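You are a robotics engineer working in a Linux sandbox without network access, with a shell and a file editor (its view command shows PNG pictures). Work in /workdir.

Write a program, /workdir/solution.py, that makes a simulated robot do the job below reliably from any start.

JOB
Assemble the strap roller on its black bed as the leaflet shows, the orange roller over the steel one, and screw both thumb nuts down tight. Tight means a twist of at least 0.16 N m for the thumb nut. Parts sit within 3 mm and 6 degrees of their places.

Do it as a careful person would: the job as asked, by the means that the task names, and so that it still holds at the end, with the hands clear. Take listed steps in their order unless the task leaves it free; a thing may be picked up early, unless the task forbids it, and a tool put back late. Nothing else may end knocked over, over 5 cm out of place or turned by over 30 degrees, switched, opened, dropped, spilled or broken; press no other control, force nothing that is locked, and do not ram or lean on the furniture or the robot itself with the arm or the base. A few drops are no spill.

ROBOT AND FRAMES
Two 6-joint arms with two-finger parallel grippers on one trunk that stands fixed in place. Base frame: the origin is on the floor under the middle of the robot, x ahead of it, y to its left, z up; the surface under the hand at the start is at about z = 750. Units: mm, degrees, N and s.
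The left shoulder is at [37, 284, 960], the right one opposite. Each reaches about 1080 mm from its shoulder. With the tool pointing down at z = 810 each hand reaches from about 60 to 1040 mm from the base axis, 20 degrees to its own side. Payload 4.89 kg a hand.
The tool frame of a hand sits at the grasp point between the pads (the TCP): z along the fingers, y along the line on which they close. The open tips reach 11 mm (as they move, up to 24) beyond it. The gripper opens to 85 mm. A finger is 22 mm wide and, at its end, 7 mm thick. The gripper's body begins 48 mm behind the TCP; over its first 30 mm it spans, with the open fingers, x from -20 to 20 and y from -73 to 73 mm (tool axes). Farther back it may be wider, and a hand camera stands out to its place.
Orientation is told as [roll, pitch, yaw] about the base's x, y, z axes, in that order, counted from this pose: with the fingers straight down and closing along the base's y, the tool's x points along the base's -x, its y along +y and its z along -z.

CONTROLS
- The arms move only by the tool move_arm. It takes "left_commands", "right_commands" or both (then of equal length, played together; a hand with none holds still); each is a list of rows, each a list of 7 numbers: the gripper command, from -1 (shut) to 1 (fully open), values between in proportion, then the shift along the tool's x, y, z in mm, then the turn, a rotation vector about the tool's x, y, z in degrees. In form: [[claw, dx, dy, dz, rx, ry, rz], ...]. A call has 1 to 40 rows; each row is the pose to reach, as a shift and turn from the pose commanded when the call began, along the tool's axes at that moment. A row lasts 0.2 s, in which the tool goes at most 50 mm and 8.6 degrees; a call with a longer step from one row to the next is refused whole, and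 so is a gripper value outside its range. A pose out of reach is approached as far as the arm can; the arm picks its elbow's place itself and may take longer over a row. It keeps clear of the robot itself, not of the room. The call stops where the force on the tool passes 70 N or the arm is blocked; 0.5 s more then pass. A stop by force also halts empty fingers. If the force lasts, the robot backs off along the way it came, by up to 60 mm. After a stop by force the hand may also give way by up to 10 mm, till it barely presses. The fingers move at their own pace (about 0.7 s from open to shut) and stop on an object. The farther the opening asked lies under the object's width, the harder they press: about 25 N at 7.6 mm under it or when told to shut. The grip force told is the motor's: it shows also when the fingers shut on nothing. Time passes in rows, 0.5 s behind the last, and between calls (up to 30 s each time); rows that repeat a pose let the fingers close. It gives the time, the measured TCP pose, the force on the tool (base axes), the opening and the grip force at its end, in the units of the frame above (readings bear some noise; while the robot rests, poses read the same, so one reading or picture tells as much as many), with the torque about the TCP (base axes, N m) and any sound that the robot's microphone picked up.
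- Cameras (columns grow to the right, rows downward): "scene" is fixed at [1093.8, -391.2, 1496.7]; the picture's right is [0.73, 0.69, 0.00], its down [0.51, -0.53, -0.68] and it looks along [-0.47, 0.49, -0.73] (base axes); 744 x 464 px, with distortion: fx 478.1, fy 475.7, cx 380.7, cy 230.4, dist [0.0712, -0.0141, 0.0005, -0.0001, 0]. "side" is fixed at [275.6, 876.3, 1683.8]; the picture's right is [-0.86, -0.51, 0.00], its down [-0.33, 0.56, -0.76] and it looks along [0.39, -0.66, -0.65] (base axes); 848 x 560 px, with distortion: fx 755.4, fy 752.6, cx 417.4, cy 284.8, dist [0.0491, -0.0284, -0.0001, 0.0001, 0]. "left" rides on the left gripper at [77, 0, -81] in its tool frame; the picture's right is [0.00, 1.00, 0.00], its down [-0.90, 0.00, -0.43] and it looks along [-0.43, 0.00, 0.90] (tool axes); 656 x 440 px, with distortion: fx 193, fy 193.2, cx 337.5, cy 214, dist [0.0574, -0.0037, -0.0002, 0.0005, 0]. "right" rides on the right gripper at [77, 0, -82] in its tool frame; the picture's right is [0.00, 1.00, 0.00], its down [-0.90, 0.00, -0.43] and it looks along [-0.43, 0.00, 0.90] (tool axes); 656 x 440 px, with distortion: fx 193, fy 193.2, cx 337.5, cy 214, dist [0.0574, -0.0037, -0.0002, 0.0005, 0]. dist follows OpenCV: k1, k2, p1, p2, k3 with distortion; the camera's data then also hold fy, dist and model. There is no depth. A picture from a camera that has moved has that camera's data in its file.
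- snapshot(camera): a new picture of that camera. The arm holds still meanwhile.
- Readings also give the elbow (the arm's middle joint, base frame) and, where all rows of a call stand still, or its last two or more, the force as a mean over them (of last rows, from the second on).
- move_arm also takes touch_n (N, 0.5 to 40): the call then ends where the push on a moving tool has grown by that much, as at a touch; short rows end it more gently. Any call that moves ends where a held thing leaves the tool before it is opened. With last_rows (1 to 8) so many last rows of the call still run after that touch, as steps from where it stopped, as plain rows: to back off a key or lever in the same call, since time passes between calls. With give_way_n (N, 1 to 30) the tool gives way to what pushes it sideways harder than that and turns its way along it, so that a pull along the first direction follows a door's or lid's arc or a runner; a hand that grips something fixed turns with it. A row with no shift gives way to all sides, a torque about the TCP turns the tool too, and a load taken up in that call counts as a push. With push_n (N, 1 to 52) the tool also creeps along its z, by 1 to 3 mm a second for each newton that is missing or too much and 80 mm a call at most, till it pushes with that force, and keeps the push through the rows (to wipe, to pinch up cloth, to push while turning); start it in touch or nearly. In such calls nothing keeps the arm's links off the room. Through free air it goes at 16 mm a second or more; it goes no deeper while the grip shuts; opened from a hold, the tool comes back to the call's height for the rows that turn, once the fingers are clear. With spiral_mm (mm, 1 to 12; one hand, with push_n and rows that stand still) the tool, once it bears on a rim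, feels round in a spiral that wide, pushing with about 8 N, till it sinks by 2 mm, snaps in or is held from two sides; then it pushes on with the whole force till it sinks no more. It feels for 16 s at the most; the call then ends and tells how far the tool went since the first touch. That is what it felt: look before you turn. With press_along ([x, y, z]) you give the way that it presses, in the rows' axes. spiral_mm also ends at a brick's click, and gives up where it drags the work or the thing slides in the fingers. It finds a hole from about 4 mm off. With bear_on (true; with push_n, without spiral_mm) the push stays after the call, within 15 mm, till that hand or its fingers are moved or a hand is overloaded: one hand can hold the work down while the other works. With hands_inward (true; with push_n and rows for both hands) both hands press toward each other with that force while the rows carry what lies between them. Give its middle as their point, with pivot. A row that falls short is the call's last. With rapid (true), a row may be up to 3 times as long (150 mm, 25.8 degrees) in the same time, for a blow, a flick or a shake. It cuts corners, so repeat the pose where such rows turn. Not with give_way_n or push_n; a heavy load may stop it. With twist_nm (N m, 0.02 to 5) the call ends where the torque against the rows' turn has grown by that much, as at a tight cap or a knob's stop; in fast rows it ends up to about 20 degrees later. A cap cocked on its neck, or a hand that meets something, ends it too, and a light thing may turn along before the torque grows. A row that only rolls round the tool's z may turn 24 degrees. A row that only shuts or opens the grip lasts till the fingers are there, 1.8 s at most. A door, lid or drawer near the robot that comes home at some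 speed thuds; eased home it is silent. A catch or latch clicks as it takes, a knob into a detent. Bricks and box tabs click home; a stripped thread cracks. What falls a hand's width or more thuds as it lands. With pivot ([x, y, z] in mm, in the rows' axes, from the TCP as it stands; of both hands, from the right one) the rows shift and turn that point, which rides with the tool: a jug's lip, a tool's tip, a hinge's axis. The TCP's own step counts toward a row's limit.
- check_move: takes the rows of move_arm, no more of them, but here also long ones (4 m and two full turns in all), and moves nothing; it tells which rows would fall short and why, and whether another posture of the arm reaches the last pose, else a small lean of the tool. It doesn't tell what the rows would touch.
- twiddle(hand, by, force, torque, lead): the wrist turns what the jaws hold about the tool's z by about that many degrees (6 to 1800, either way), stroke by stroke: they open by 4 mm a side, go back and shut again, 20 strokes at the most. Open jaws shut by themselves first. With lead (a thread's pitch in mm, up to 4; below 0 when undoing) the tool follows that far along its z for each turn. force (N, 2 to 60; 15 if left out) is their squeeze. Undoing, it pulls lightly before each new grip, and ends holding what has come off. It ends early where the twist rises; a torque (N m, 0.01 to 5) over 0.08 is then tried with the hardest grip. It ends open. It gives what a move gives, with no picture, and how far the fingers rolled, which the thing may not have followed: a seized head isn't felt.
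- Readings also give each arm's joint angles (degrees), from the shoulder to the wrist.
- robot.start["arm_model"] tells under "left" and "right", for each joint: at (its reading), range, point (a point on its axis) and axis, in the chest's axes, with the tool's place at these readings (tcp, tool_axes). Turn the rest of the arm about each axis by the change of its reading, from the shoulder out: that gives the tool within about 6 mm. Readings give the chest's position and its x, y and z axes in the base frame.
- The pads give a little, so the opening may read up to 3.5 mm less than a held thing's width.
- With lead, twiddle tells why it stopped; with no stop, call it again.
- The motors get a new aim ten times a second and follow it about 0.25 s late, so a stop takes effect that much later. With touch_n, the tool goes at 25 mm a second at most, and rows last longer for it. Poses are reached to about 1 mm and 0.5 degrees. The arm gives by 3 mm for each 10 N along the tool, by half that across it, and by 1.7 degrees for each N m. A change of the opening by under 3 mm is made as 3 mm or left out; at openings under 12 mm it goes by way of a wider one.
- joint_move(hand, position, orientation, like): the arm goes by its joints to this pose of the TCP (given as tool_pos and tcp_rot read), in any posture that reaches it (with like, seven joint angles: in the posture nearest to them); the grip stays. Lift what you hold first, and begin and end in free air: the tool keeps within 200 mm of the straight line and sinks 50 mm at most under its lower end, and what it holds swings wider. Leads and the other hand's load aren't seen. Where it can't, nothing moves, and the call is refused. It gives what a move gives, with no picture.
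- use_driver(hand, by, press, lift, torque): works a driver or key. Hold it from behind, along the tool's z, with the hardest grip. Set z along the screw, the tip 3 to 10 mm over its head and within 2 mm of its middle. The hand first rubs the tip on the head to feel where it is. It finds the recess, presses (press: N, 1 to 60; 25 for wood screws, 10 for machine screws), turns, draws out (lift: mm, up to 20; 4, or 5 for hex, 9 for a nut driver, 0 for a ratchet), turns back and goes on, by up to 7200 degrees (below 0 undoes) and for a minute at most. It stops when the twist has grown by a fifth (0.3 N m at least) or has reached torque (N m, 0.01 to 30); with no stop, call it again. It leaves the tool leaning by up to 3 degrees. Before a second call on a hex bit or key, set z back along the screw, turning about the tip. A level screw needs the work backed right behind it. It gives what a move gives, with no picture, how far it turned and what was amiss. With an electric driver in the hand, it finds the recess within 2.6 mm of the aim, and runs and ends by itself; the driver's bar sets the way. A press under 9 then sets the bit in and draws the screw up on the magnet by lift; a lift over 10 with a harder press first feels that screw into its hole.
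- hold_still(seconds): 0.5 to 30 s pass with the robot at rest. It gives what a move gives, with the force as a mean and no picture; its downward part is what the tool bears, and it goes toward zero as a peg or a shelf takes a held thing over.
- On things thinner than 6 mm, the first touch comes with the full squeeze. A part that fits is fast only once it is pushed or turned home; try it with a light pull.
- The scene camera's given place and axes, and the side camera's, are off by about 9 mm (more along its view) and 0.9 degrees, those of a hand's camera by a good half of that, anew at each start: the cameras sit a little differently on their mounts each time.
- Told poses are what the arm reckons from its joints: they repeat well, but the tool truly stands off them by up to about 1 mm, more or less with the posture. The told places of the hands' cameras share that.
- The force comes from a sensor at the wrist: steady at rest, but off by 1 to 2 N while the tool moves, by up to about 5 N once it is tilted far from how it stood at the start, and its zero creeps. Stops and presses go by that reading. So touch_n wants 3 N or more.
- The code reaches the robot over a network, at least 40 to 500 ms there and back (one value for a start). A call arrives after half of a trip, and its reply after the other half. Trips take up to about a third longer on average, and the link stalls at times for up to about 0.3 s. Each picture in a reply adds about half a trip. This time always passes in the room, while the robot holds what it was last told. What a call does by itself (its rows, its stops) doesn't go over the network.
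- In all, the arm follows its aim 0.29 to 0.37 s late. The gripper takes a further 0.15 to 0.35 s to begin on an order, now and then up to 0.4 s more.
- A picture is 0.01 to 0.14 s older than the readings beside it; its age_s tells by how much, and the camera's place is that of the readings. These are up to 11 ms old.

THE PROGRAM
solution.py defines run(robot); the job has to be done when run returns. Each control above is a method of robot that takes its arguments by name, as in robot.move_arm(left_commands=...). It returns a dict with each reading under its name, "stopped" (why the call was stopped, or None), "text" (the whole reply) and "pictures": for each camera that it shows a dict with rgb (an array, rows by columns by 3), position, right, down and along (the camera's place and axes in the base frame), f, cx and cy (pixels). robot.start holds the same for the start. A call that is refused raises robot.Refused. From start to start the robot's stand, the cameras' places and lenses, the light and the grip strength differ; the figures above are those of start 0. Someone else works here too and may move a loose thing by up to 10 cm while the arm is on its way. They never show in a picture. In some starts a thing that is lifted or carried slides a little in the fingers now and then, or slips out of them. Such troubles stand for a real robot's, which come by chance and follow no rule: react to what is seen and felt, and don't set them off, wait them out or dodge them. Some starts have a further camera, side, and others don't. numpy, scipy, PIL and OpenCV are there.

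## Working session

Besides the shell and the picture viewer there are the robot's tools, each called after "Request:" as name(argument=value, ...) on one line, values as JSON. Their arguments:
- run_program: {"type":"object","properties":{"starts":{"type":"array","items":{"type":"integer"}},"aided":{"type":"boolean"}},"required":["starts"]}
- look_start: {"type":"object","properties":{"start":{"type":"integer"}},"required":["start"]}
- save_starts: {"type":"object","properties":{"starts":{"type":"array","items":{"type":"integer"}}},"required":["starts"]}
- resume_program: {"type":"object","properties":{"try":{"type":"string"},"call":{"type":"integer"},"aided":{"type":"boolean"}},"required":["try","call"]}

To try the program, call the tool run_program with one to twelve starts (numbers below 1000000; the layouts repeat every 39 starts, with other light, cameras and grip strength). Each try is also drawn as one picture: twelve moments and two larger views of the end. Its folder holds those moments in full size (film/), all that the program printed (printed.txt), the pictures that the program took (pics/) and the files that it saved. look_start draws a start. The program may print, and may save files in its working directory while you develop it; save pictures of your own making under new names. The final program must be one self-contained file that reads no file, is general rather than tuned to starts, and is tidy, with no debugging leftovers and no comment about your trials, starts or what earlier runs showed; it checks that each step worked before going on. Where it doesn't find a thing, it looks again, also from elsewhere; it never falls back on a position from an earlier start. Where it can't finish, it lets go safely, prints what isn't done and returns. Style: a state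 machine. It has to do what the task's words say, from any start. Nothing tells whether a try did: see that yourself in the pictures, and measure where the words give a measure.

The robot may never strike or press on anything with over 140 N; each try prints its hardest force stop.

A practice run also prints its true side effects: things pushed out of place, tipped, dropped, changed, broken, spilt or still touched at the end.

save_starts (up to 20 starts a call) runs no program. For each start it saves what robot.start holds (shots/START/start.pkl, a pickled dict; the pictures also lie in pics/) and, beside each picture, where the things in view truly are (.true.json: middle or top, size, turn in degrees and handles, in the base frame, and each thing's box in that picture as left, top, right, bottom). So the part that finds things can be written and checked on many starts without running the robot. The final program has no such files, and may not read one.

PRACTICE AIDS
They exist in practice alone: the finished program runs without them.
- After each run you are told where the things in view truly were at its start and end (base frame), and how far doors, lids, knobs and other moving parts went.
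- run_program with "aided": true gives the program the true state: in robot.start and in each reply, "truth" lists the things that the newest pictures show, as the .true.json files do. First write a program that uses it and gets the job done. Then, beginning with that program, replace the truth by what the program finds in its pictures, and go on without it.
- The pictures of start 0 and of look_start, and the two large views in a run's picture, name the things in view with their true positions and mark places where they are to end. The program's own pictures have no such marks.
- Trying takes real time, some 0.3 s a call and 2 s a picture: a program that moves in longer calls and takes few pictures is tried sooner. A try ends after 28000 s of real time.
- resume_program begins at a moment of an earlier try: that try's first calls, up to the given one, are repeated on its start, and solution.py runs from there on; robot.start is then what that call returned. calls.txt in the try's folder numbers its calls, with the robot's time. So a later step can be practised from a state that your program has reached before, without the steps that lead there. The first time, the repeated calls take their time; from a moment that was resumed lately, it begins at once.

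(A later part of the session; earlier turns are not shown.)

View /workdir/v/a.png

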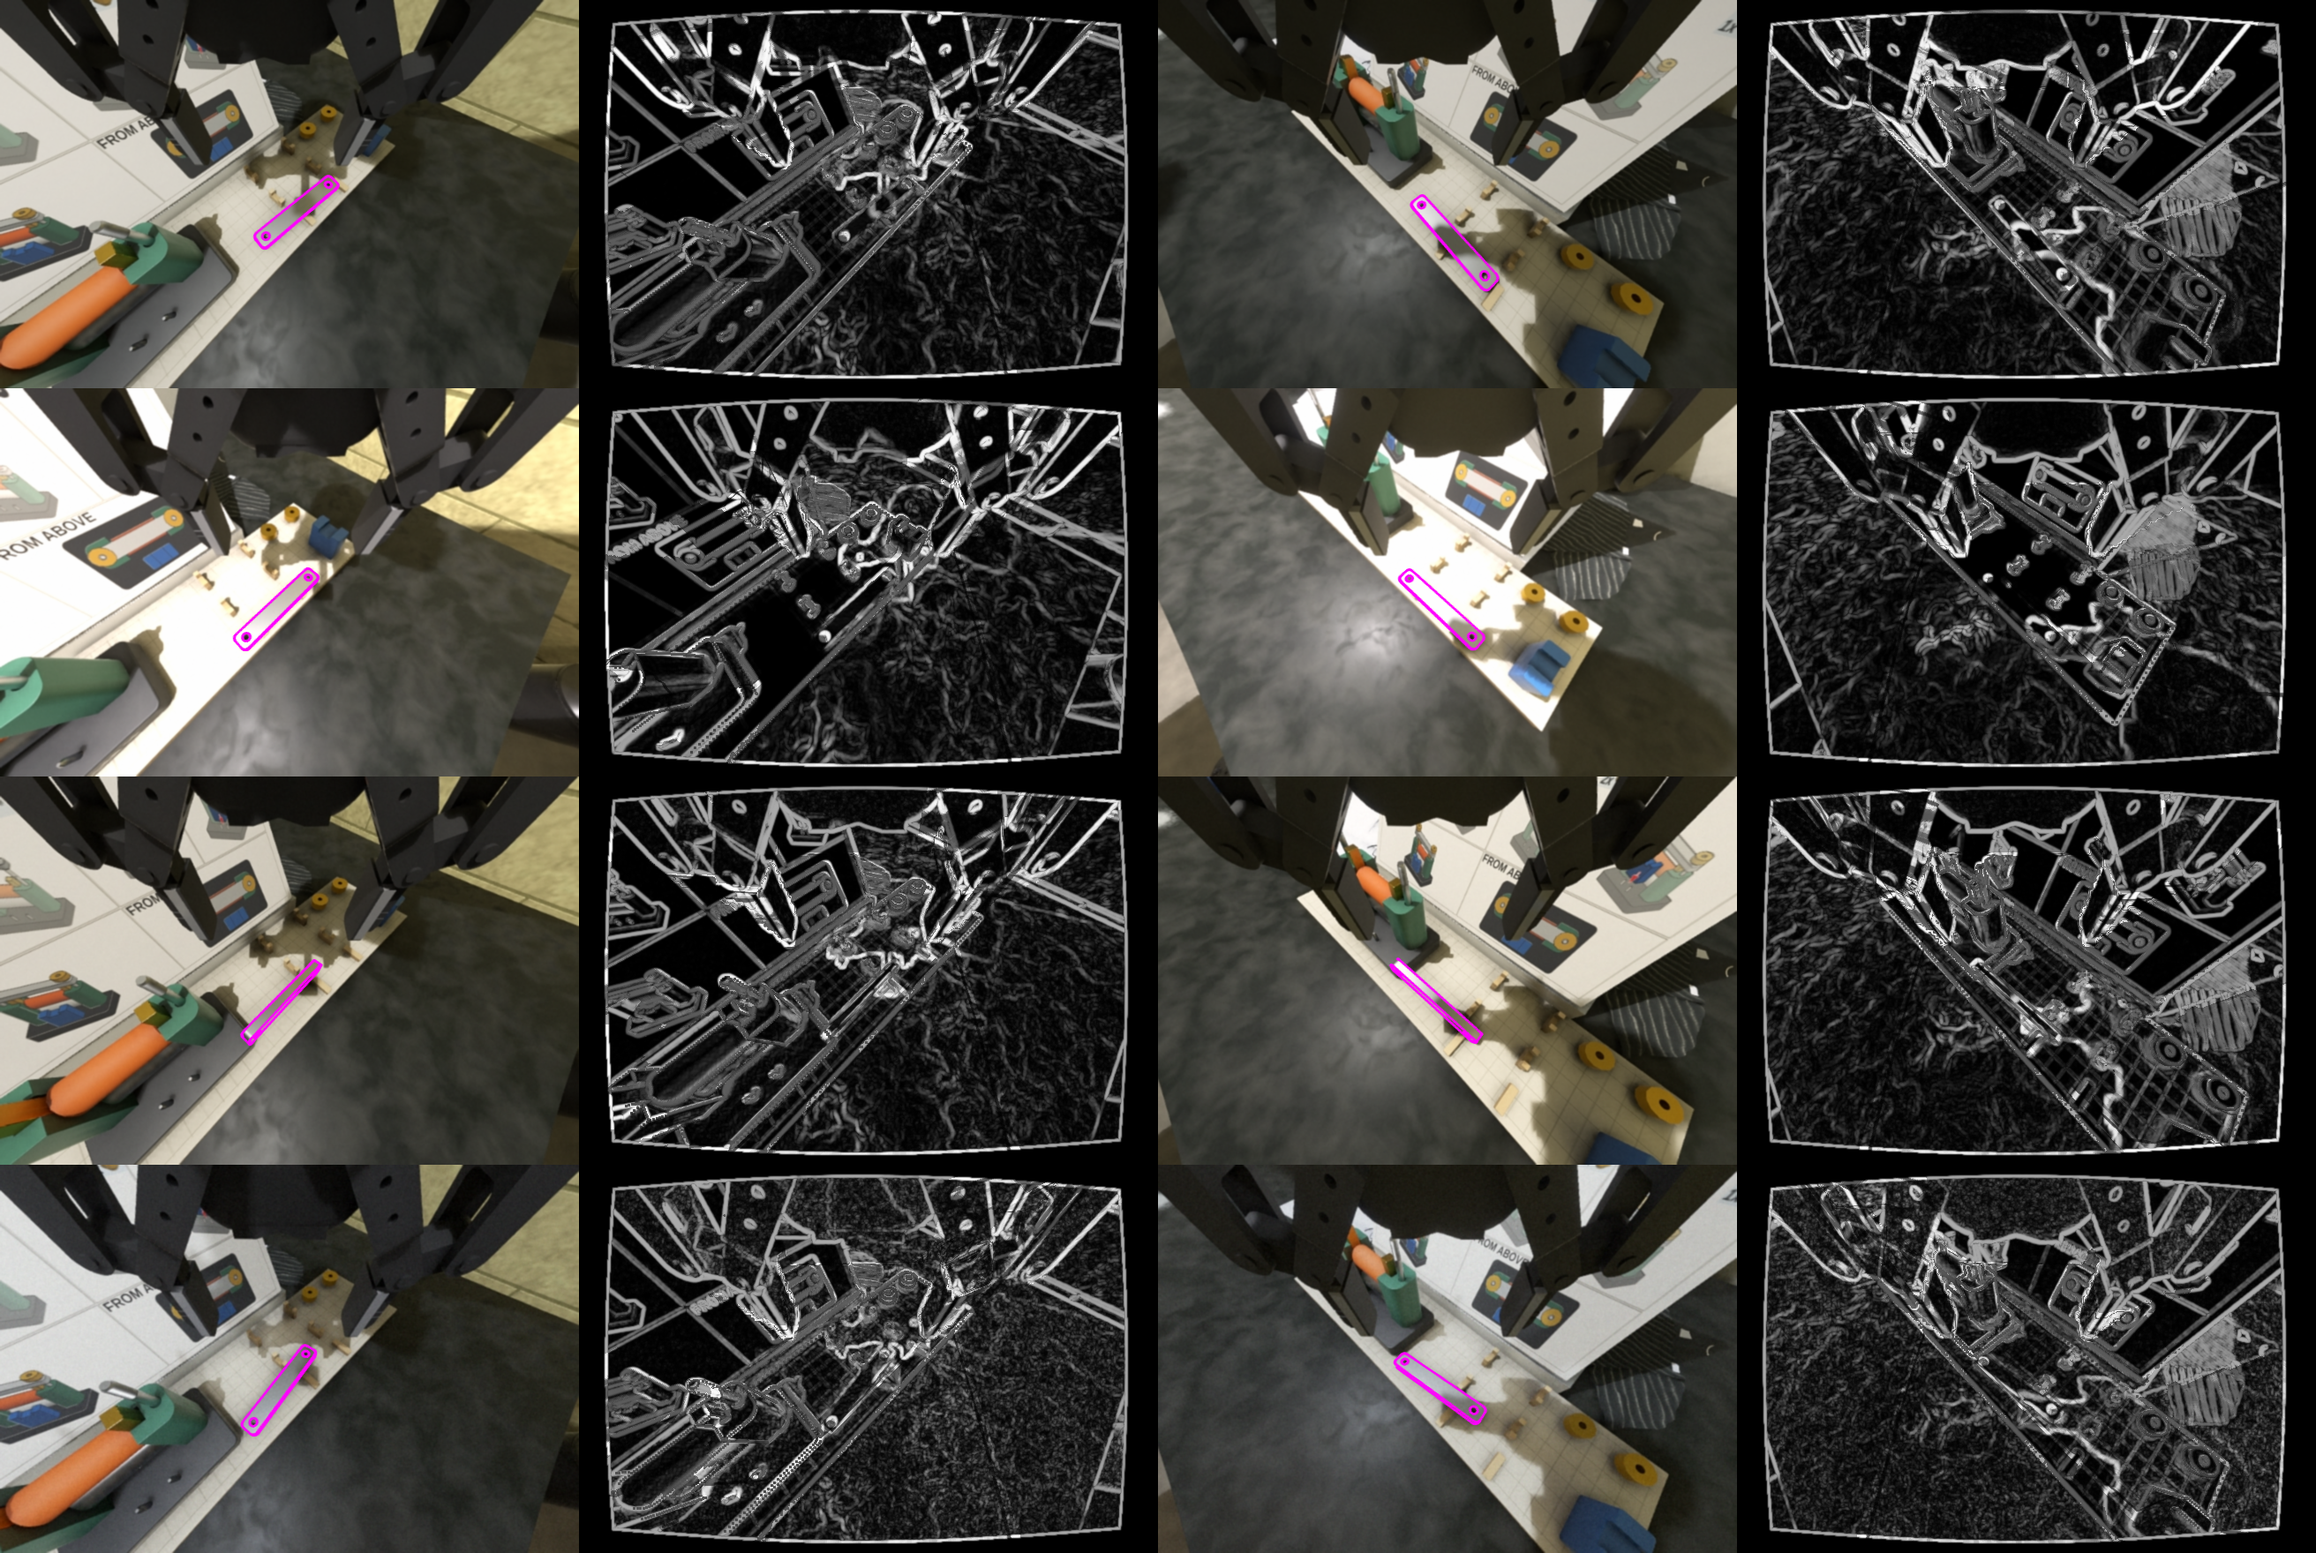

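```bash
cd /workdir && wc -l src/* && cat build.sh && cat src/p1_*.py src/p2_*.py
```

```text
  198 src/p1_geo.py
  284 src/p2_models.py
  436 src/p3_vision.py
  198 src/p4_hand.py
  277 src/p5_plan.py
  223 src/p6_room.py
  354 src/p7_job.py
 1970 total
#!/bin/bash
# build.sh [dev [extra.py]]
cd /workdir; cat src/p[0-9]*.py > solution.py
if [ "$1" = dev ]; then cat dev/trace.py >> solution.py; [ -n "$2" ] && cat "$2" >> solution.py; fi
python3 -c "exec(open('solution.py').read())" && wc -l solution.py
"""Assembles the strap roller in the leaflet's order and tightens its thumb nuts.

The hand cameras are calibrated on the bed, and every part is found by matching the edges of its model to their
pictures. Hand, grip and path are planned for reach and clearance. A state machine picks each part, measures it in
the fingers, lowers it by touch, checks its seat, and searches for it again if it was moved or lost.
Lengths are in mm, angles in degrees unless they are part of a twist, and poses are 4 x 4 matrices.
"""
from dataclasses import dataclass, field
from functools import lru_cache
from itertools import product

import cv2
import numpy as np
from scipy.linalg import eigh
from scipy.spatial.transform import Rotation

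X, Y, Z = np.eye(3)
SIGNS = np.array(list(product((1, -1), repeat=3)))


# ---------------------------------------------------------------- geometry

def pose(p=(0, 0, 0), turn=None):
    """A 4 x 4 pose from a place and a rotation matrix."""
    m = np.eye(4)
    m[:3, 3] = p
    if turn is not None:
        m[:3, :3] = turn
    return m


def about(axis, degrees):
    return cv2.Rodrigues(np.asarray(axis, float) * np.radians(degrees))[0]


def inverse(m):
    return pose(-m[:3, :3].T @ m[:3, 3], m[:3, :3].T)


def apply(m, points):
    return np.asarray(points, float) @ m[:3, :3].T + m[:3, 3]


def rotvec(turn):
    return Rotation.from_matrix(turn).as_rotvec()


def nudged(m, twist):
    """The pose shifted and turned about its own origin, along the outer axes."""
    return pose(m[:3, 3] + twist[:3], cv2.Rodrigues(np.array(twist[3:], float))[0] @ m[:3, :3])


def difference(m, start):
    return np.r_[m[:3, 3] - start[:3, 3], rotvec(m[:3, :3] @ start[:3, :3].T)]


def unit(v):
    v = np.asarray(v, float)
    return v / np.maximum(np.linalg.norm(v, axis=-1, keepdims=True), 1e-9)


def within(points, xs, ys):
    return (points[:, 0] > xs[0]) & (points[:, 0] < xs[1]) & (points[:, 1] > ys[0]) & (points[:, 1] < ys[1])


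class Boxes:
    """A body as a union of turned boxes."""

    def __init__(self, items=()):
        items = list(items)
        self.middle = np.array([i[0] for i in items], float).reshape(-1, 3)
        self.axes = np.array([i[1] for i in items], float).reshape(-1, 3, 3)
        self.half = np.array([i[2] for i in items], float).reshape(-1, 3)

    @staticmethod
    def of(middle, axes, half):
        boxes = Boxes()
        boxes.middle, boxes.axes, boxes.half = middle, axes, half
        return boxes

    @staticmethod
    def join(bodies):
        bodies = [Boxes(), *bodies]
        return Boxes.of(*(np.concatenate([getattr(b, k) for b in bodies]) for k in ("middle", "axes", "half")))

    def at(self, m):
        return Boxes.of(apply(m, self.middle), m[:3, :3] @ self.axes, self.half)

    def first_hit(self, eye, points, margin=0.0):
        """At what multiple of the way from the eye to each point the first box, grown by the margin, is met."""
        start = np.einsum("bi,bij->bj", eye - self.middle, self.axes)[:, None]
        step = (points - eye) @ self.axes
        step[np.abs(step) < 1e-6] = 1e-6
        half = np.maximum(self.half + margin, 0.01)[:, None]
        middle, spread = -start / step, half / np.abs(step)
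        enter, leave = (middle - spread).max(2), (middle + spread).min(2)
        return np.where((enter < leave) & (enter > 0), enter, np.inf).min(0, initial=np.inf)

    def hides(self, eye, points, margin):
        return self.first_hit(eye, points, margin) < 1

    def gap(self, other, limit=25.0):
        """A lower bound of the distance between two bodies, up to the limit."""
        apart = other.middle[None] - self.middle[:, None]
        extent = [(np.abs(b.axes) * b.half[:, None]).sum(2) for b in (self, other)]
        i, j = np.nonzero((np.abs(apart) - extent[0][:, None] - extent[1][None]).max(2) < limit)
        if not len(i):
            return limit
        a, b = self.axes[i].transpose(0, 2, 1), other.axes[j].transpose(0, 2, 1)
        crossed = np.cross(a[:, :, None], b[:, None]).reshape(-1, 9, 3)
        lines = np.concatenate([a, b, unit(crossed)], 1)
        gaps = (np.abs(lines @ apart[i, j][:, :, None]) - np.abs(lines @ self.axes[i]) @ self.half[i][:, :, None]
                - np.abs(lines @ other.axes[j]) @ other.half[j][:, :, None])[:, :, 0]
        gaps[:, 6:][np.linalg.norm(crossed, axis=2) < 1e-3] = -1e3
        return min(limit, gaps.max(1).min())


def block(xs, ys, zs):
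    spans = np.sort(np.array([xs, ys, zs], float))
    return spans.mean(1), np.eye(3), (spans[:, 1] - spans[:, 0]) / 2


def circle(radius, x=0.0, y=0.0, corners=36):
    angles = (np.arange(corners) + 0.5) * 2 * np.pi / corners
    return np.c_[x + radius * np.cos(angles), y + radius * np.sin(angles)]


def rounded(xs, ys, radii):
    """A rectangle's outline with rounded corners, anticlockwise from the corner at the highest x and y."""
    outline = []
    for k, radius in enumerate(np.broadcast_to(radii, 4)):
        sx, sy = ((1, 1), (-1, 1), (-1, -1), (1, -1))[k]
        angles = np.radians(90 * k + np.linspace(0, 90, 7 if radius else 1))
        outline.append(np.c_[xs[sx > 0] + radius * (np.cos(angles) - sx), ys[sy > 0] + radius * (np.sin(angles) - sy)])
    return np.vstack(outline)


class Shape:
    """What a thing looks like: sampled edges with the normals of their two faces, and boxes that fill it."""

    def __init__(self, spacing=2.0):
        self.spacing, self.lines, self.blocks = spacing, [], []

    def line(self, a, b, face, other_face, smooth=False):
        a, b = np.array(a, float), np.array(b, float)
        length = np.linalg.norm(b - a)
        count = max(1, int(round(length / self.spacing + 0.013)))
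        for share in (np.arange(count) + 0.5) / count:
            self.lines.append(np.r_[a + share * (b - a), unit(b - a), face, other_face, smooth, length / count])

    def rim(self, outline, z, up, closed=True):
        for a, b in zip(outline, np.roll(outline, -1, 0) if closed else outline[1:]):
            self.line([*a, z], [*b, z], up * Z, unit([b[1] - a[1], a[0] - b[0], 0]))

    def posts(self, outline, z0, z1, top_outline=None):
        sides = unit(np.c_[(np.roll(outline, -1, 0) - outline)[:, ::-1] * [1, -1], np.zeros(len(outline))])
        tops = outline if top_outline is None else top_outline
        for corner, top, side, before in zip(outline, tops, sides, np.roll(sides, 1, 0)):
            self.line([*corner, z0], [*top, z1], side, before, smooth=side @ before > 0.8)

    def prism(self, outline, z0, z1):
        self.rim(outline, z0, -1)
        self.rim(outline, z1, 1)
        self.posts(outline, z0, z1)

    def fill(self, xs, ys, zs, radius=0.0):
        xs, ys, cut = np.sort(xs), np.sort(ys), np.array([radius, -radius]) * 0.6
        self.blocks.append(block(xs, ys + cut, zs))
        if radius:
            self.blocks.append(block(xs + cut, ys, zs))

    def fill_round(self, radius, zs, x=0.0, y=0.0, boxes=6):
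        half = [radius, radius * np.tan(np.pi / 2 / boxes), (zs[1] - zs[0]) / 2]
        for k in range(boxes):
            self.blocks.append((np.array([x, y, np.mean(zs)]), about(Z, 180 * k / boxes), half))

    def done(self, frame=np.eye(4)):
        lines, turn = np.array(self.lines).reshape(-1, 14), frame[:3, :3].T
        self.points = apply(frame, lines[:, :3])
        self.along, self.face, self.other_face = lines[:, 3:6] @ turn, lines[:, 6:9] @ turn, lines[:, 9:12] @ turn
        self.smooth, self.length = lines[:, 12] > 0, lines[:, 13]
        self.body = Boxes(self.blocks).at(frame)
        self.core = np.average(self.body.middle, 0, self.body.half.prod(1))
        return self

    def seen_from(self, eye):
        """The edge samples that show from a place in the shape's frame."""
        rays = eye - self.points
        one, other = (rays * self.face).sum(1) > 0, (rays * self.other_face).sum(1) > 0
        index = np.nonzero(np.where(self.smooth, one ^ other, one | other))[0]
        return index[~self.body.hides(eye, self.points[index], -0.7)]

    @lru_cache(maxsize=None)
    def outline_from(self, direction):
        """A few dozen samples, spread evenly over the edges that show from afar in a direction."""
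        index = self.seen_from(260 * unit(direction))
        lengths = np.cumsum(self.length[index] * np.linalg.norm(np.cross(self.along[index], unit(direction)), axis=1))
        return index[np.searchsorted(lengths, (np.arange(48) + 0.5) / 48 * lengths[-1])]


# ---------------------------------------------------------------- the kit

TABLE_Z = 750.0
BOARD_THICK, BED_TOP, STUD_TOP = 24.0, 25.0, 144.0
BOARD_X, BOARD_Y = (-75.0, 84.5), (-425.0, 195.0)
BED_X, BED_Y = (-47.7, 47.7), (-81.7, 81.7)
STUD_X, STUD_Y = 12.0, 61.0


def bed_shape():
    """The origin lies on the board, under the middle of the bed."""
    shape = Shape(4.0)
    outline = rounded(BED_X, BED_Y, 7)
    shape.rim(outline, BED_TOP - 0.65, 1)
    shape.rim(outline, 0.9, -1)
    shape.fill(BED_X, BED_Y, (0, BED_TOP))
    shape.spacing = 3.0
    for side in (1, -1):
        stud, tip = circle(4, STUD_X, side * STUD_Y), circle(3, STUD_X, side * STUD_Y, 12)
        shape.posts(stud, BED_TOP + 4, STUD_TOP - 2.5)
        shape.rim(tip, STUD_TOP - 0.2, 1)
        shape.fill_round(4, (BED_TOP, STUD_TOP), STUD_X, side * STUD_Y, 4)
        for x, y in ((STUD_X, 45 * side), (-30, 15 * side)):
            shape.fill((x - 3, x + 3), (y - 3, y + 3), (BED_TOP, BED_TOP + 12))
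    return shape.done()


def sheet_block(depths, heights):
    """A slab of the leaflet, which leans back from the front edge of its stand."""
    sheet = pose([79.5, -75, 25], about(Y, 36.1))
    middle, _, half = block(depths, (-212, 212), heights)
    return apply(sheet, middle), sheet[:3, :3], half


def board_shape():
    """The project board in the bed's frame, with the table, the parts' cradles and the leaflet on its stand."""
    shape = Shape(8.0)
    shape.rim(rounded(BOARD_X, BOARD_Y, 0), 0, 1)
    shape.fill(BOARD_X, BOARD_Y, (-BOARD_THICK, 0))
    shape.fill((-900, 900), (-1200, 1200), (-100, -BOARD_THICK))
    for side in (1, -1):
        for x in (-3, 57):
            ys = -235 + side * np.array([37.0, 47.0])
            shape.fill((x - 14, x + 14), ys, (0, 11))
            shape.fill((x - 14, x - 8), ys, (0, 22))
            shape.fill((x + 8, x + 14), ys, (0, 22))
        shape.fill((-72, -38), -245 + side * np.array([37.0, 47.0]), (0, 7))
    shape.fill((85, 270), (-295, 145), (-BOARD_THICK, 25))
    shape.blocks += [sheet_block((8, 16), (0, 30)), sheet_block((0, 12), (30, 330))]   # its lower edge can be eased back
    return shape.done()


def cheek_shape():
    shape = Shape()
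    outline = rounded((-20.9, 20.9), (-16.9, 16.9), (12, 12, 0, 0))
    slot = [[-7.6, -16.9], [-7.6, -4.5], [7.6, -4.5], [7.6, -16.9]]
    shape.rim(outline, -36.9, -1)
    shape.posts(outline, -36.9, 36.8)
    shape.rim(np.vstack([outline[:-1], slot, outline[-1:]]), 36.8, 1)
    shape.rim(circle(4.6, 0, 7, 16)[::-1], 36.8, 1)
    shape.rim(circle(4.6, 0, 7, 16)[::-1], -36.9, -1)
    shape.line([-7.6, -16.9, -18], [7.6, -16.9, -18], -Y, Z)
    for side in (1, -1):
        shape.line([7.6 * side, -16.9, -18], [7.6 * side, -16.9, 36.8], -Y, -side * X)
        shape.fill((7.6 * side, 21 * side), (-17, 8), (-37, 37))
    shape.fill((-13, 13), (-4.5, 17), (-37, 37))
    shape.fill((-17.5, 17.5), (-4.5, 13.5), (-37, 37))
    shape.fill((-21, 21), (-17, 0), (-37, -18))
    return shape.done()


def roller_shape():
    shape = Shape()
    shape.prism(circle(15, corners=48), -35, 35)
    shape.fill_round(15, (-35, 35))
    shape.fill_round(7, (-48.5, 48.5), boxes=3)
    for side in (1, -1):
        shape.posts(circle(7), 35 * side, 48 * side)
        shape.rim(circle(7, corners=20), 48 * side, side)
    return shape.done(pose(turn=about(X, 90)))


def pad_shape():
    shape = Shape(1.5)
    shape.prism(rounded((-6.8, 6.8), (-5.3, 5.3), 0), -13.85, 13.85)
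    shape.fill((-7, 7), (-5.5, 5.5), (-14, 14))
    return shape.done()


def bridge_shape():
    shape = Shape(2.5)
    shape.prism(rounded((-11.8, 11.8), (-73.8, 73.8), 5.8), -5.9, 5.9)
    shape.fill((-12, 12), (-74, 74), (-6, 6), 5)
    for side, up in product((1, -1), repeat=2):
        shape.rim(circle(5, 0, STUD_Y * side, 16)[::-1], 5.9 * up, up)
    return shape.done()


def nut_shape():
    shape = Shape()
    shape.prism(circle(15, corners=12), -3, 8.4)
    shape.rim(circle(9, corners=24), -8.4, -1)
    shape.posts(circle(9, corners=24), -8.4, -3)
    shape.rim(circle(4.2, corners=16)[::-1], 8.4, 1)
    shape.rim(circle(4.2, corners=16)[::-1], -8.4, -1)
    shape.fill_round(14.5, (-3, 8.5))
    shape.fill_round(9, (-8.5, -3), boxes=4)
    return shape.done()


def guide_shape():
    shape = Shape()
    outline = rounded((-12.8, 12.8), (-25.8, 25.8), 2.8)
    shape.rim(outline, -23.4, -1)
    shape.posts(outline, -23.4, 23.3)
    shape.fill((-13, 13), (-26, 26), (-23.5, 16.3), 2.5)
    for side in (1, -1):
        shape.rim(side * rounded((-12.8, 12.8), (11.1, 25.8), (2.8, 2.8, 0, 0)), 23.3, 1)
        shape.rim(circle(3.5, 0, 15 * side, 12)[::-1], -23.4, -1)
        shape.line([12.8 * side, -11.1, 16.3], [12.8 * side, 11.1, 16.3], side * X, Z)
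        shape.fill((-13, 13), (11.1 * side, 26 * side), (0, 23.5), 2.5)
        for end in (1, -1):
            shape.line([12.8 * side, 11.1 * end, 16.3], [12.8 * side, 11.1 * end, 23.3], side * X, -end * Y)
    return shape.done()


@dataclass(eq=False)
class Jaw:
    """Two opposite faces of a part that the fingers can close on."""
    axis: np.ndarray
    between: tuple         # the block whose sides they are
    points: tuple = ()     # the preferred points to grip
    passes: tuple = ()     # and the lengths by which the tips pass them

    @property
    def width(self):
        return 2 * self.between[2] @ self.axis


@dataclass(eq=False)
class Kind:
    """A sort of part, with the origin in its middle and z up as it is mounted."""
    shape: Shape
    colour: str
    rests: list = field(default_factory=list)   # (turn, height of the origin, turn about the vertical that repeats it)
    alike: list = field(default_factory=list)   # turns that leave it the same
    jaws: list = field(default_factory=list)
    swing: float = 180.0                        # how far a grip may lean about the closing axis


def centred(*half):
    return block(*((-h, h) for h in half))


LEVEL = np.eye(3)
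HALF_TURNS = [LEVEL, about(Z, 180), about(X, 180), about(Y, 180)]
ROLLER = dict(shape=roller_shape(), rests=[(LEVEL, 19.0, 180), (LEVEL, 15.0, 180)], swing=30.0,
              alike=[about(Y, a) @ h for a in range(0, 360, 6) for h in HALF_TURNS[:2]],
              jaws=[Jaw(X, centred(15, 35, 2), [(0, 0, 0), (0, 12, 0), (0, -12, 0), (0, 24, 0), (0, -24, 0)], (10, 7)),
                    Jaw(Y, block((-8, 8), (-35, 35), (8, 15)), [(0, 0, 15)], (6.5,))])
BED = Kind(bed_shape(), "black", [(LEVEL, 0.0, 360)])
BOARD = Kind(board_shape(), "")
LEAFLET_EDGE = Boxes([sheet_block((0, 12), (0, 40))])
STEEL, RUBBER = Kind(colour="grey", **ROLLER), Kind(colour="orange", **ROLLER)
CHEEK = Kind(cheek_shape(), "green",
             [(LEVEL, 37.0, 360), (about(X, 90), 17.0, 360), (about(X, -90), 17.0, 360), (about(Y, 90), 21.0, 360),
              (about(Y, -90), 21.0, 360), (about(X, 180), 37.0, 360)], [LEVEL],
             [Jaw(X, block((-21, 21), (-17, 5), (-37, 37)), [(0, -4, 20), (0, -4, 0), (0, -4, -20)], (14, 4)),
              Jaw(Y, centred(10, 17, 37), [(0, 0, 20), (0, 0, 0), (0, 0, -20)], (14, 4)), Jaw(Z, centred(19, 15, 37))])
PAD = Kind(pad_shape(), "brass", [(LEVEL, 14.0, 180), (about(X, 90), 5.5, 180), (about(Y, 90), 7.0, 180)], HALF_TURNS,
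           [Jaw(X, centred(7, 5.5, 14), [(0, 0, 6), (0, 0, 0)], (6, 3)), Jaw(Y, centred(7, 5.5, 14)), Jaw(Z, centred(7, 5.5, 14))])
BRIDGE = Kind(bridge_shape(), "grey", [(LEVEL, 14.0, 180), (LEVEL, 6.0, 180), (about(Y, 90), 12.0, 180)], HALF_TURNS,
              [Jaw(X, centred(12, 56, 6), [(0, 0, 0), (0, 18, 0), (0, -18, 0)], (9, 4)), Jaw(Z, centred(12, 56, 6))])
NUT = Kind(nut_shape(), "brass", [(LEVEL, 8.5, 30), (about(X, 180), 8.5, 30), (about(X, 90), 14.5, 360)],
           [about(Z, a) for a in range(0, 360, 30)],
           [Jaw(X, block((-14.5, 14.5), (-4, 4), (-3, 8.5)), [(0, 0, 2.5)], (8.5, 4)), Jaw(Z, centred(7, 7, 8.5))])
GUIDE = Kind(guide_shape(), "blue",
             [(LEVEL, 23.5, 180), (about(Y, 90), 13.0, 360), (about(X, 90), 26.0, 360), (about(X, 180), 23.5, 180)],
             HALF_TURNS[:2], [Jaw(Y, centred(11, 26, 23.5), [(0, 0, 8), (0, 0, -6)], (14, 7)),
                              Jaw(X, block((-13, 13), (-24, 24), (-23.5, 16)), [(0, 0, 4)], (10, 6))])


@dataclass(eq=False)
class Step:
    """One part's place in the leaflet."""
    name: str
    kind: Kind
    seat: np.ndarray       # in the bed's frame
    entry: float           # how far above the seat it first meets its guides
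    last_rim: float        # how far above the seat it passes the last edge that can catch it
    slots: tuple = ()      # the sides of the cheeks whose slots guide it


CHEEK_STEPS = {1: Step("left cheek", CHEEK, pose([STUD_X, 54, 62]), 119, 12),
               -1: Step("right cheek", CHEEK, pose([STUD_X, -54, 62], about(Z, 180)), 119, 12)}
FIRST_NUT = Step("left thumb nut", NUT, pose([STUD_X, STUD_Y, 136.5]), 16, 15)
STEPS = [
    *CHEEK_STEPS.values(),
    Step("steel roller", STEEL, pose([STUD_X, 0, 51]), 63, 53, (1, -1)),
    Step("orange roller", RUBBER, pose([STUD_X, 0, 81]), 33, 23, (1, -1)),
    Step("left pressure pad", PAD, pose([STUD_X, 43, 102]), 11, 10, (1,)),
    Step("right pressure pad", PAD, pose([STUD_X, -43, 102]), 11, 10, (-1,)),
    Step("bridge bar", BRIDGE, pose([STUD_X, 0, 122]), 28, 8.5),
    FIRST_NUT,
    Step("right thumb nut", NUT, pose([STUD_X, -STUD_Y, 136.5]), 16, 15),
    FIRST_NUT,   # once more, since the second nut may have taken load off it
    Step("strap guide", GUIDE, pose([-30, 0, 48.5]), 12, 10),
]
PITCH, THREAD_START = 1.25, 8.0   # a nut meets the thread this far above its seat


@dataclass(eq=False)
class Thing:
    """Something in the room. Its pose is told in the frame of what carries it, and is None while it is missing."""
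    kind: Kind
    pose: np.ndarray = None
    holder: object = None      # the hand that holds it
    base: object = None        # the bed, once it is mounted
    step: Step = None
    last_seen: np.ndarray = None

    def frame(self, tool=None):
        if self.holder:
            return self.holder.tool if tool is None else tool
        return self.base.pose if self.base else np.eye(4)

    def place(self, tool=None):
        return self.frame(tool) @ self.pose

    def hand_over(self, holder=None, base=None):
        place = self.place()
        if self.holder:
            self.holder.held = None
        if holder:
            holder.held = self
        self.holder, self.base = holder, base
        self.pose = inverse(self.frame()) @ place

    def go_missing(self):
        self.hand_over()
        self.last_seen, self.pose, self.step = self.pose, None, None


def bodies(things):
    return Boxes.join([t.kind.shape.body.at(t.place()) for t in things if t.pose is not None and t.holder is None])


# ---------------------------------------------------------------- the robot's shape

FULL_OPENING = 85.0
DOWN = np.diag([-1.0, 1.0, -1.0])
UPPER_ARM, FOREARM, SIDE_OFFSET, WRIST_OFFSET, HAND_LENGTH = 425.0, 392.0, 134.0, 100.0, 242.0


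def tip_length(opening):
    """How far the finger tips reach beyond the TCP."""
    return np.sqrt(57.5 ** 2 - (opening / 2 - 5.5) ** 2) - 33.0


def beam(a, b, across, half_width, half_thickness):
    a, b = np.array(a, float), np.array(b, float)
    along = unit(b - a)
    return ((a + b) / 2, np.column_stack([across, np.cross(along, across), along]),
            [half_width, half_thickness, np.linalg.norm(b - a) / 2])


@lru_cache(maxsize=None)
def hand_body(opening, camera=True):
    """The gripper in its tool frame."""
    tip, half, shut = tip_length(opening), opening / 2, 1 - opening / FULL_OPENING
    blocks = [block((-20, 20), (-22, 22), (-62, -48)), block((-20, 20), (-45, 45), (-100, -62)),
              block((-38, 38), (-38, 38), (-290, -95)), block((-60, -35), (-24, 24), (-132, -78))]
    for s in (1, -1):
        blocks += [block((-11, 11), (s * half, s * (half + 7.5)), (tip - 38, tip)),
                   beam((0, s * (half + 5), tip - 6), (0, s * (half + 27), tip - 49), X, 9, 4),
                   block((-13.5, 13.5), (s * (half + 1), s * (half + 16)), (tip - 50, tip - 35)),
                   beam((0, s * (half + 8), tip - 40), (0, s * (half + 28), tip - 52), X, 13.5, 7),
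                   beam((0, s * (half + 25), tip - 46), (0, s * (62 - 7 * shut), 24 * shut - 93), X, 14, 7.5),
                   beam((0, s * 13, -77), (0, s * (half + 7.7), tip - 40), X, 19.5, 6.5)]
    if camera:
        blocks += [(np.array([83.0, 0, -94]), about(Y, -25.5), [17, 17, 17]), block((35, 80), (-8, 8), (-130, -95))]
    return Boxes(blocks)
```

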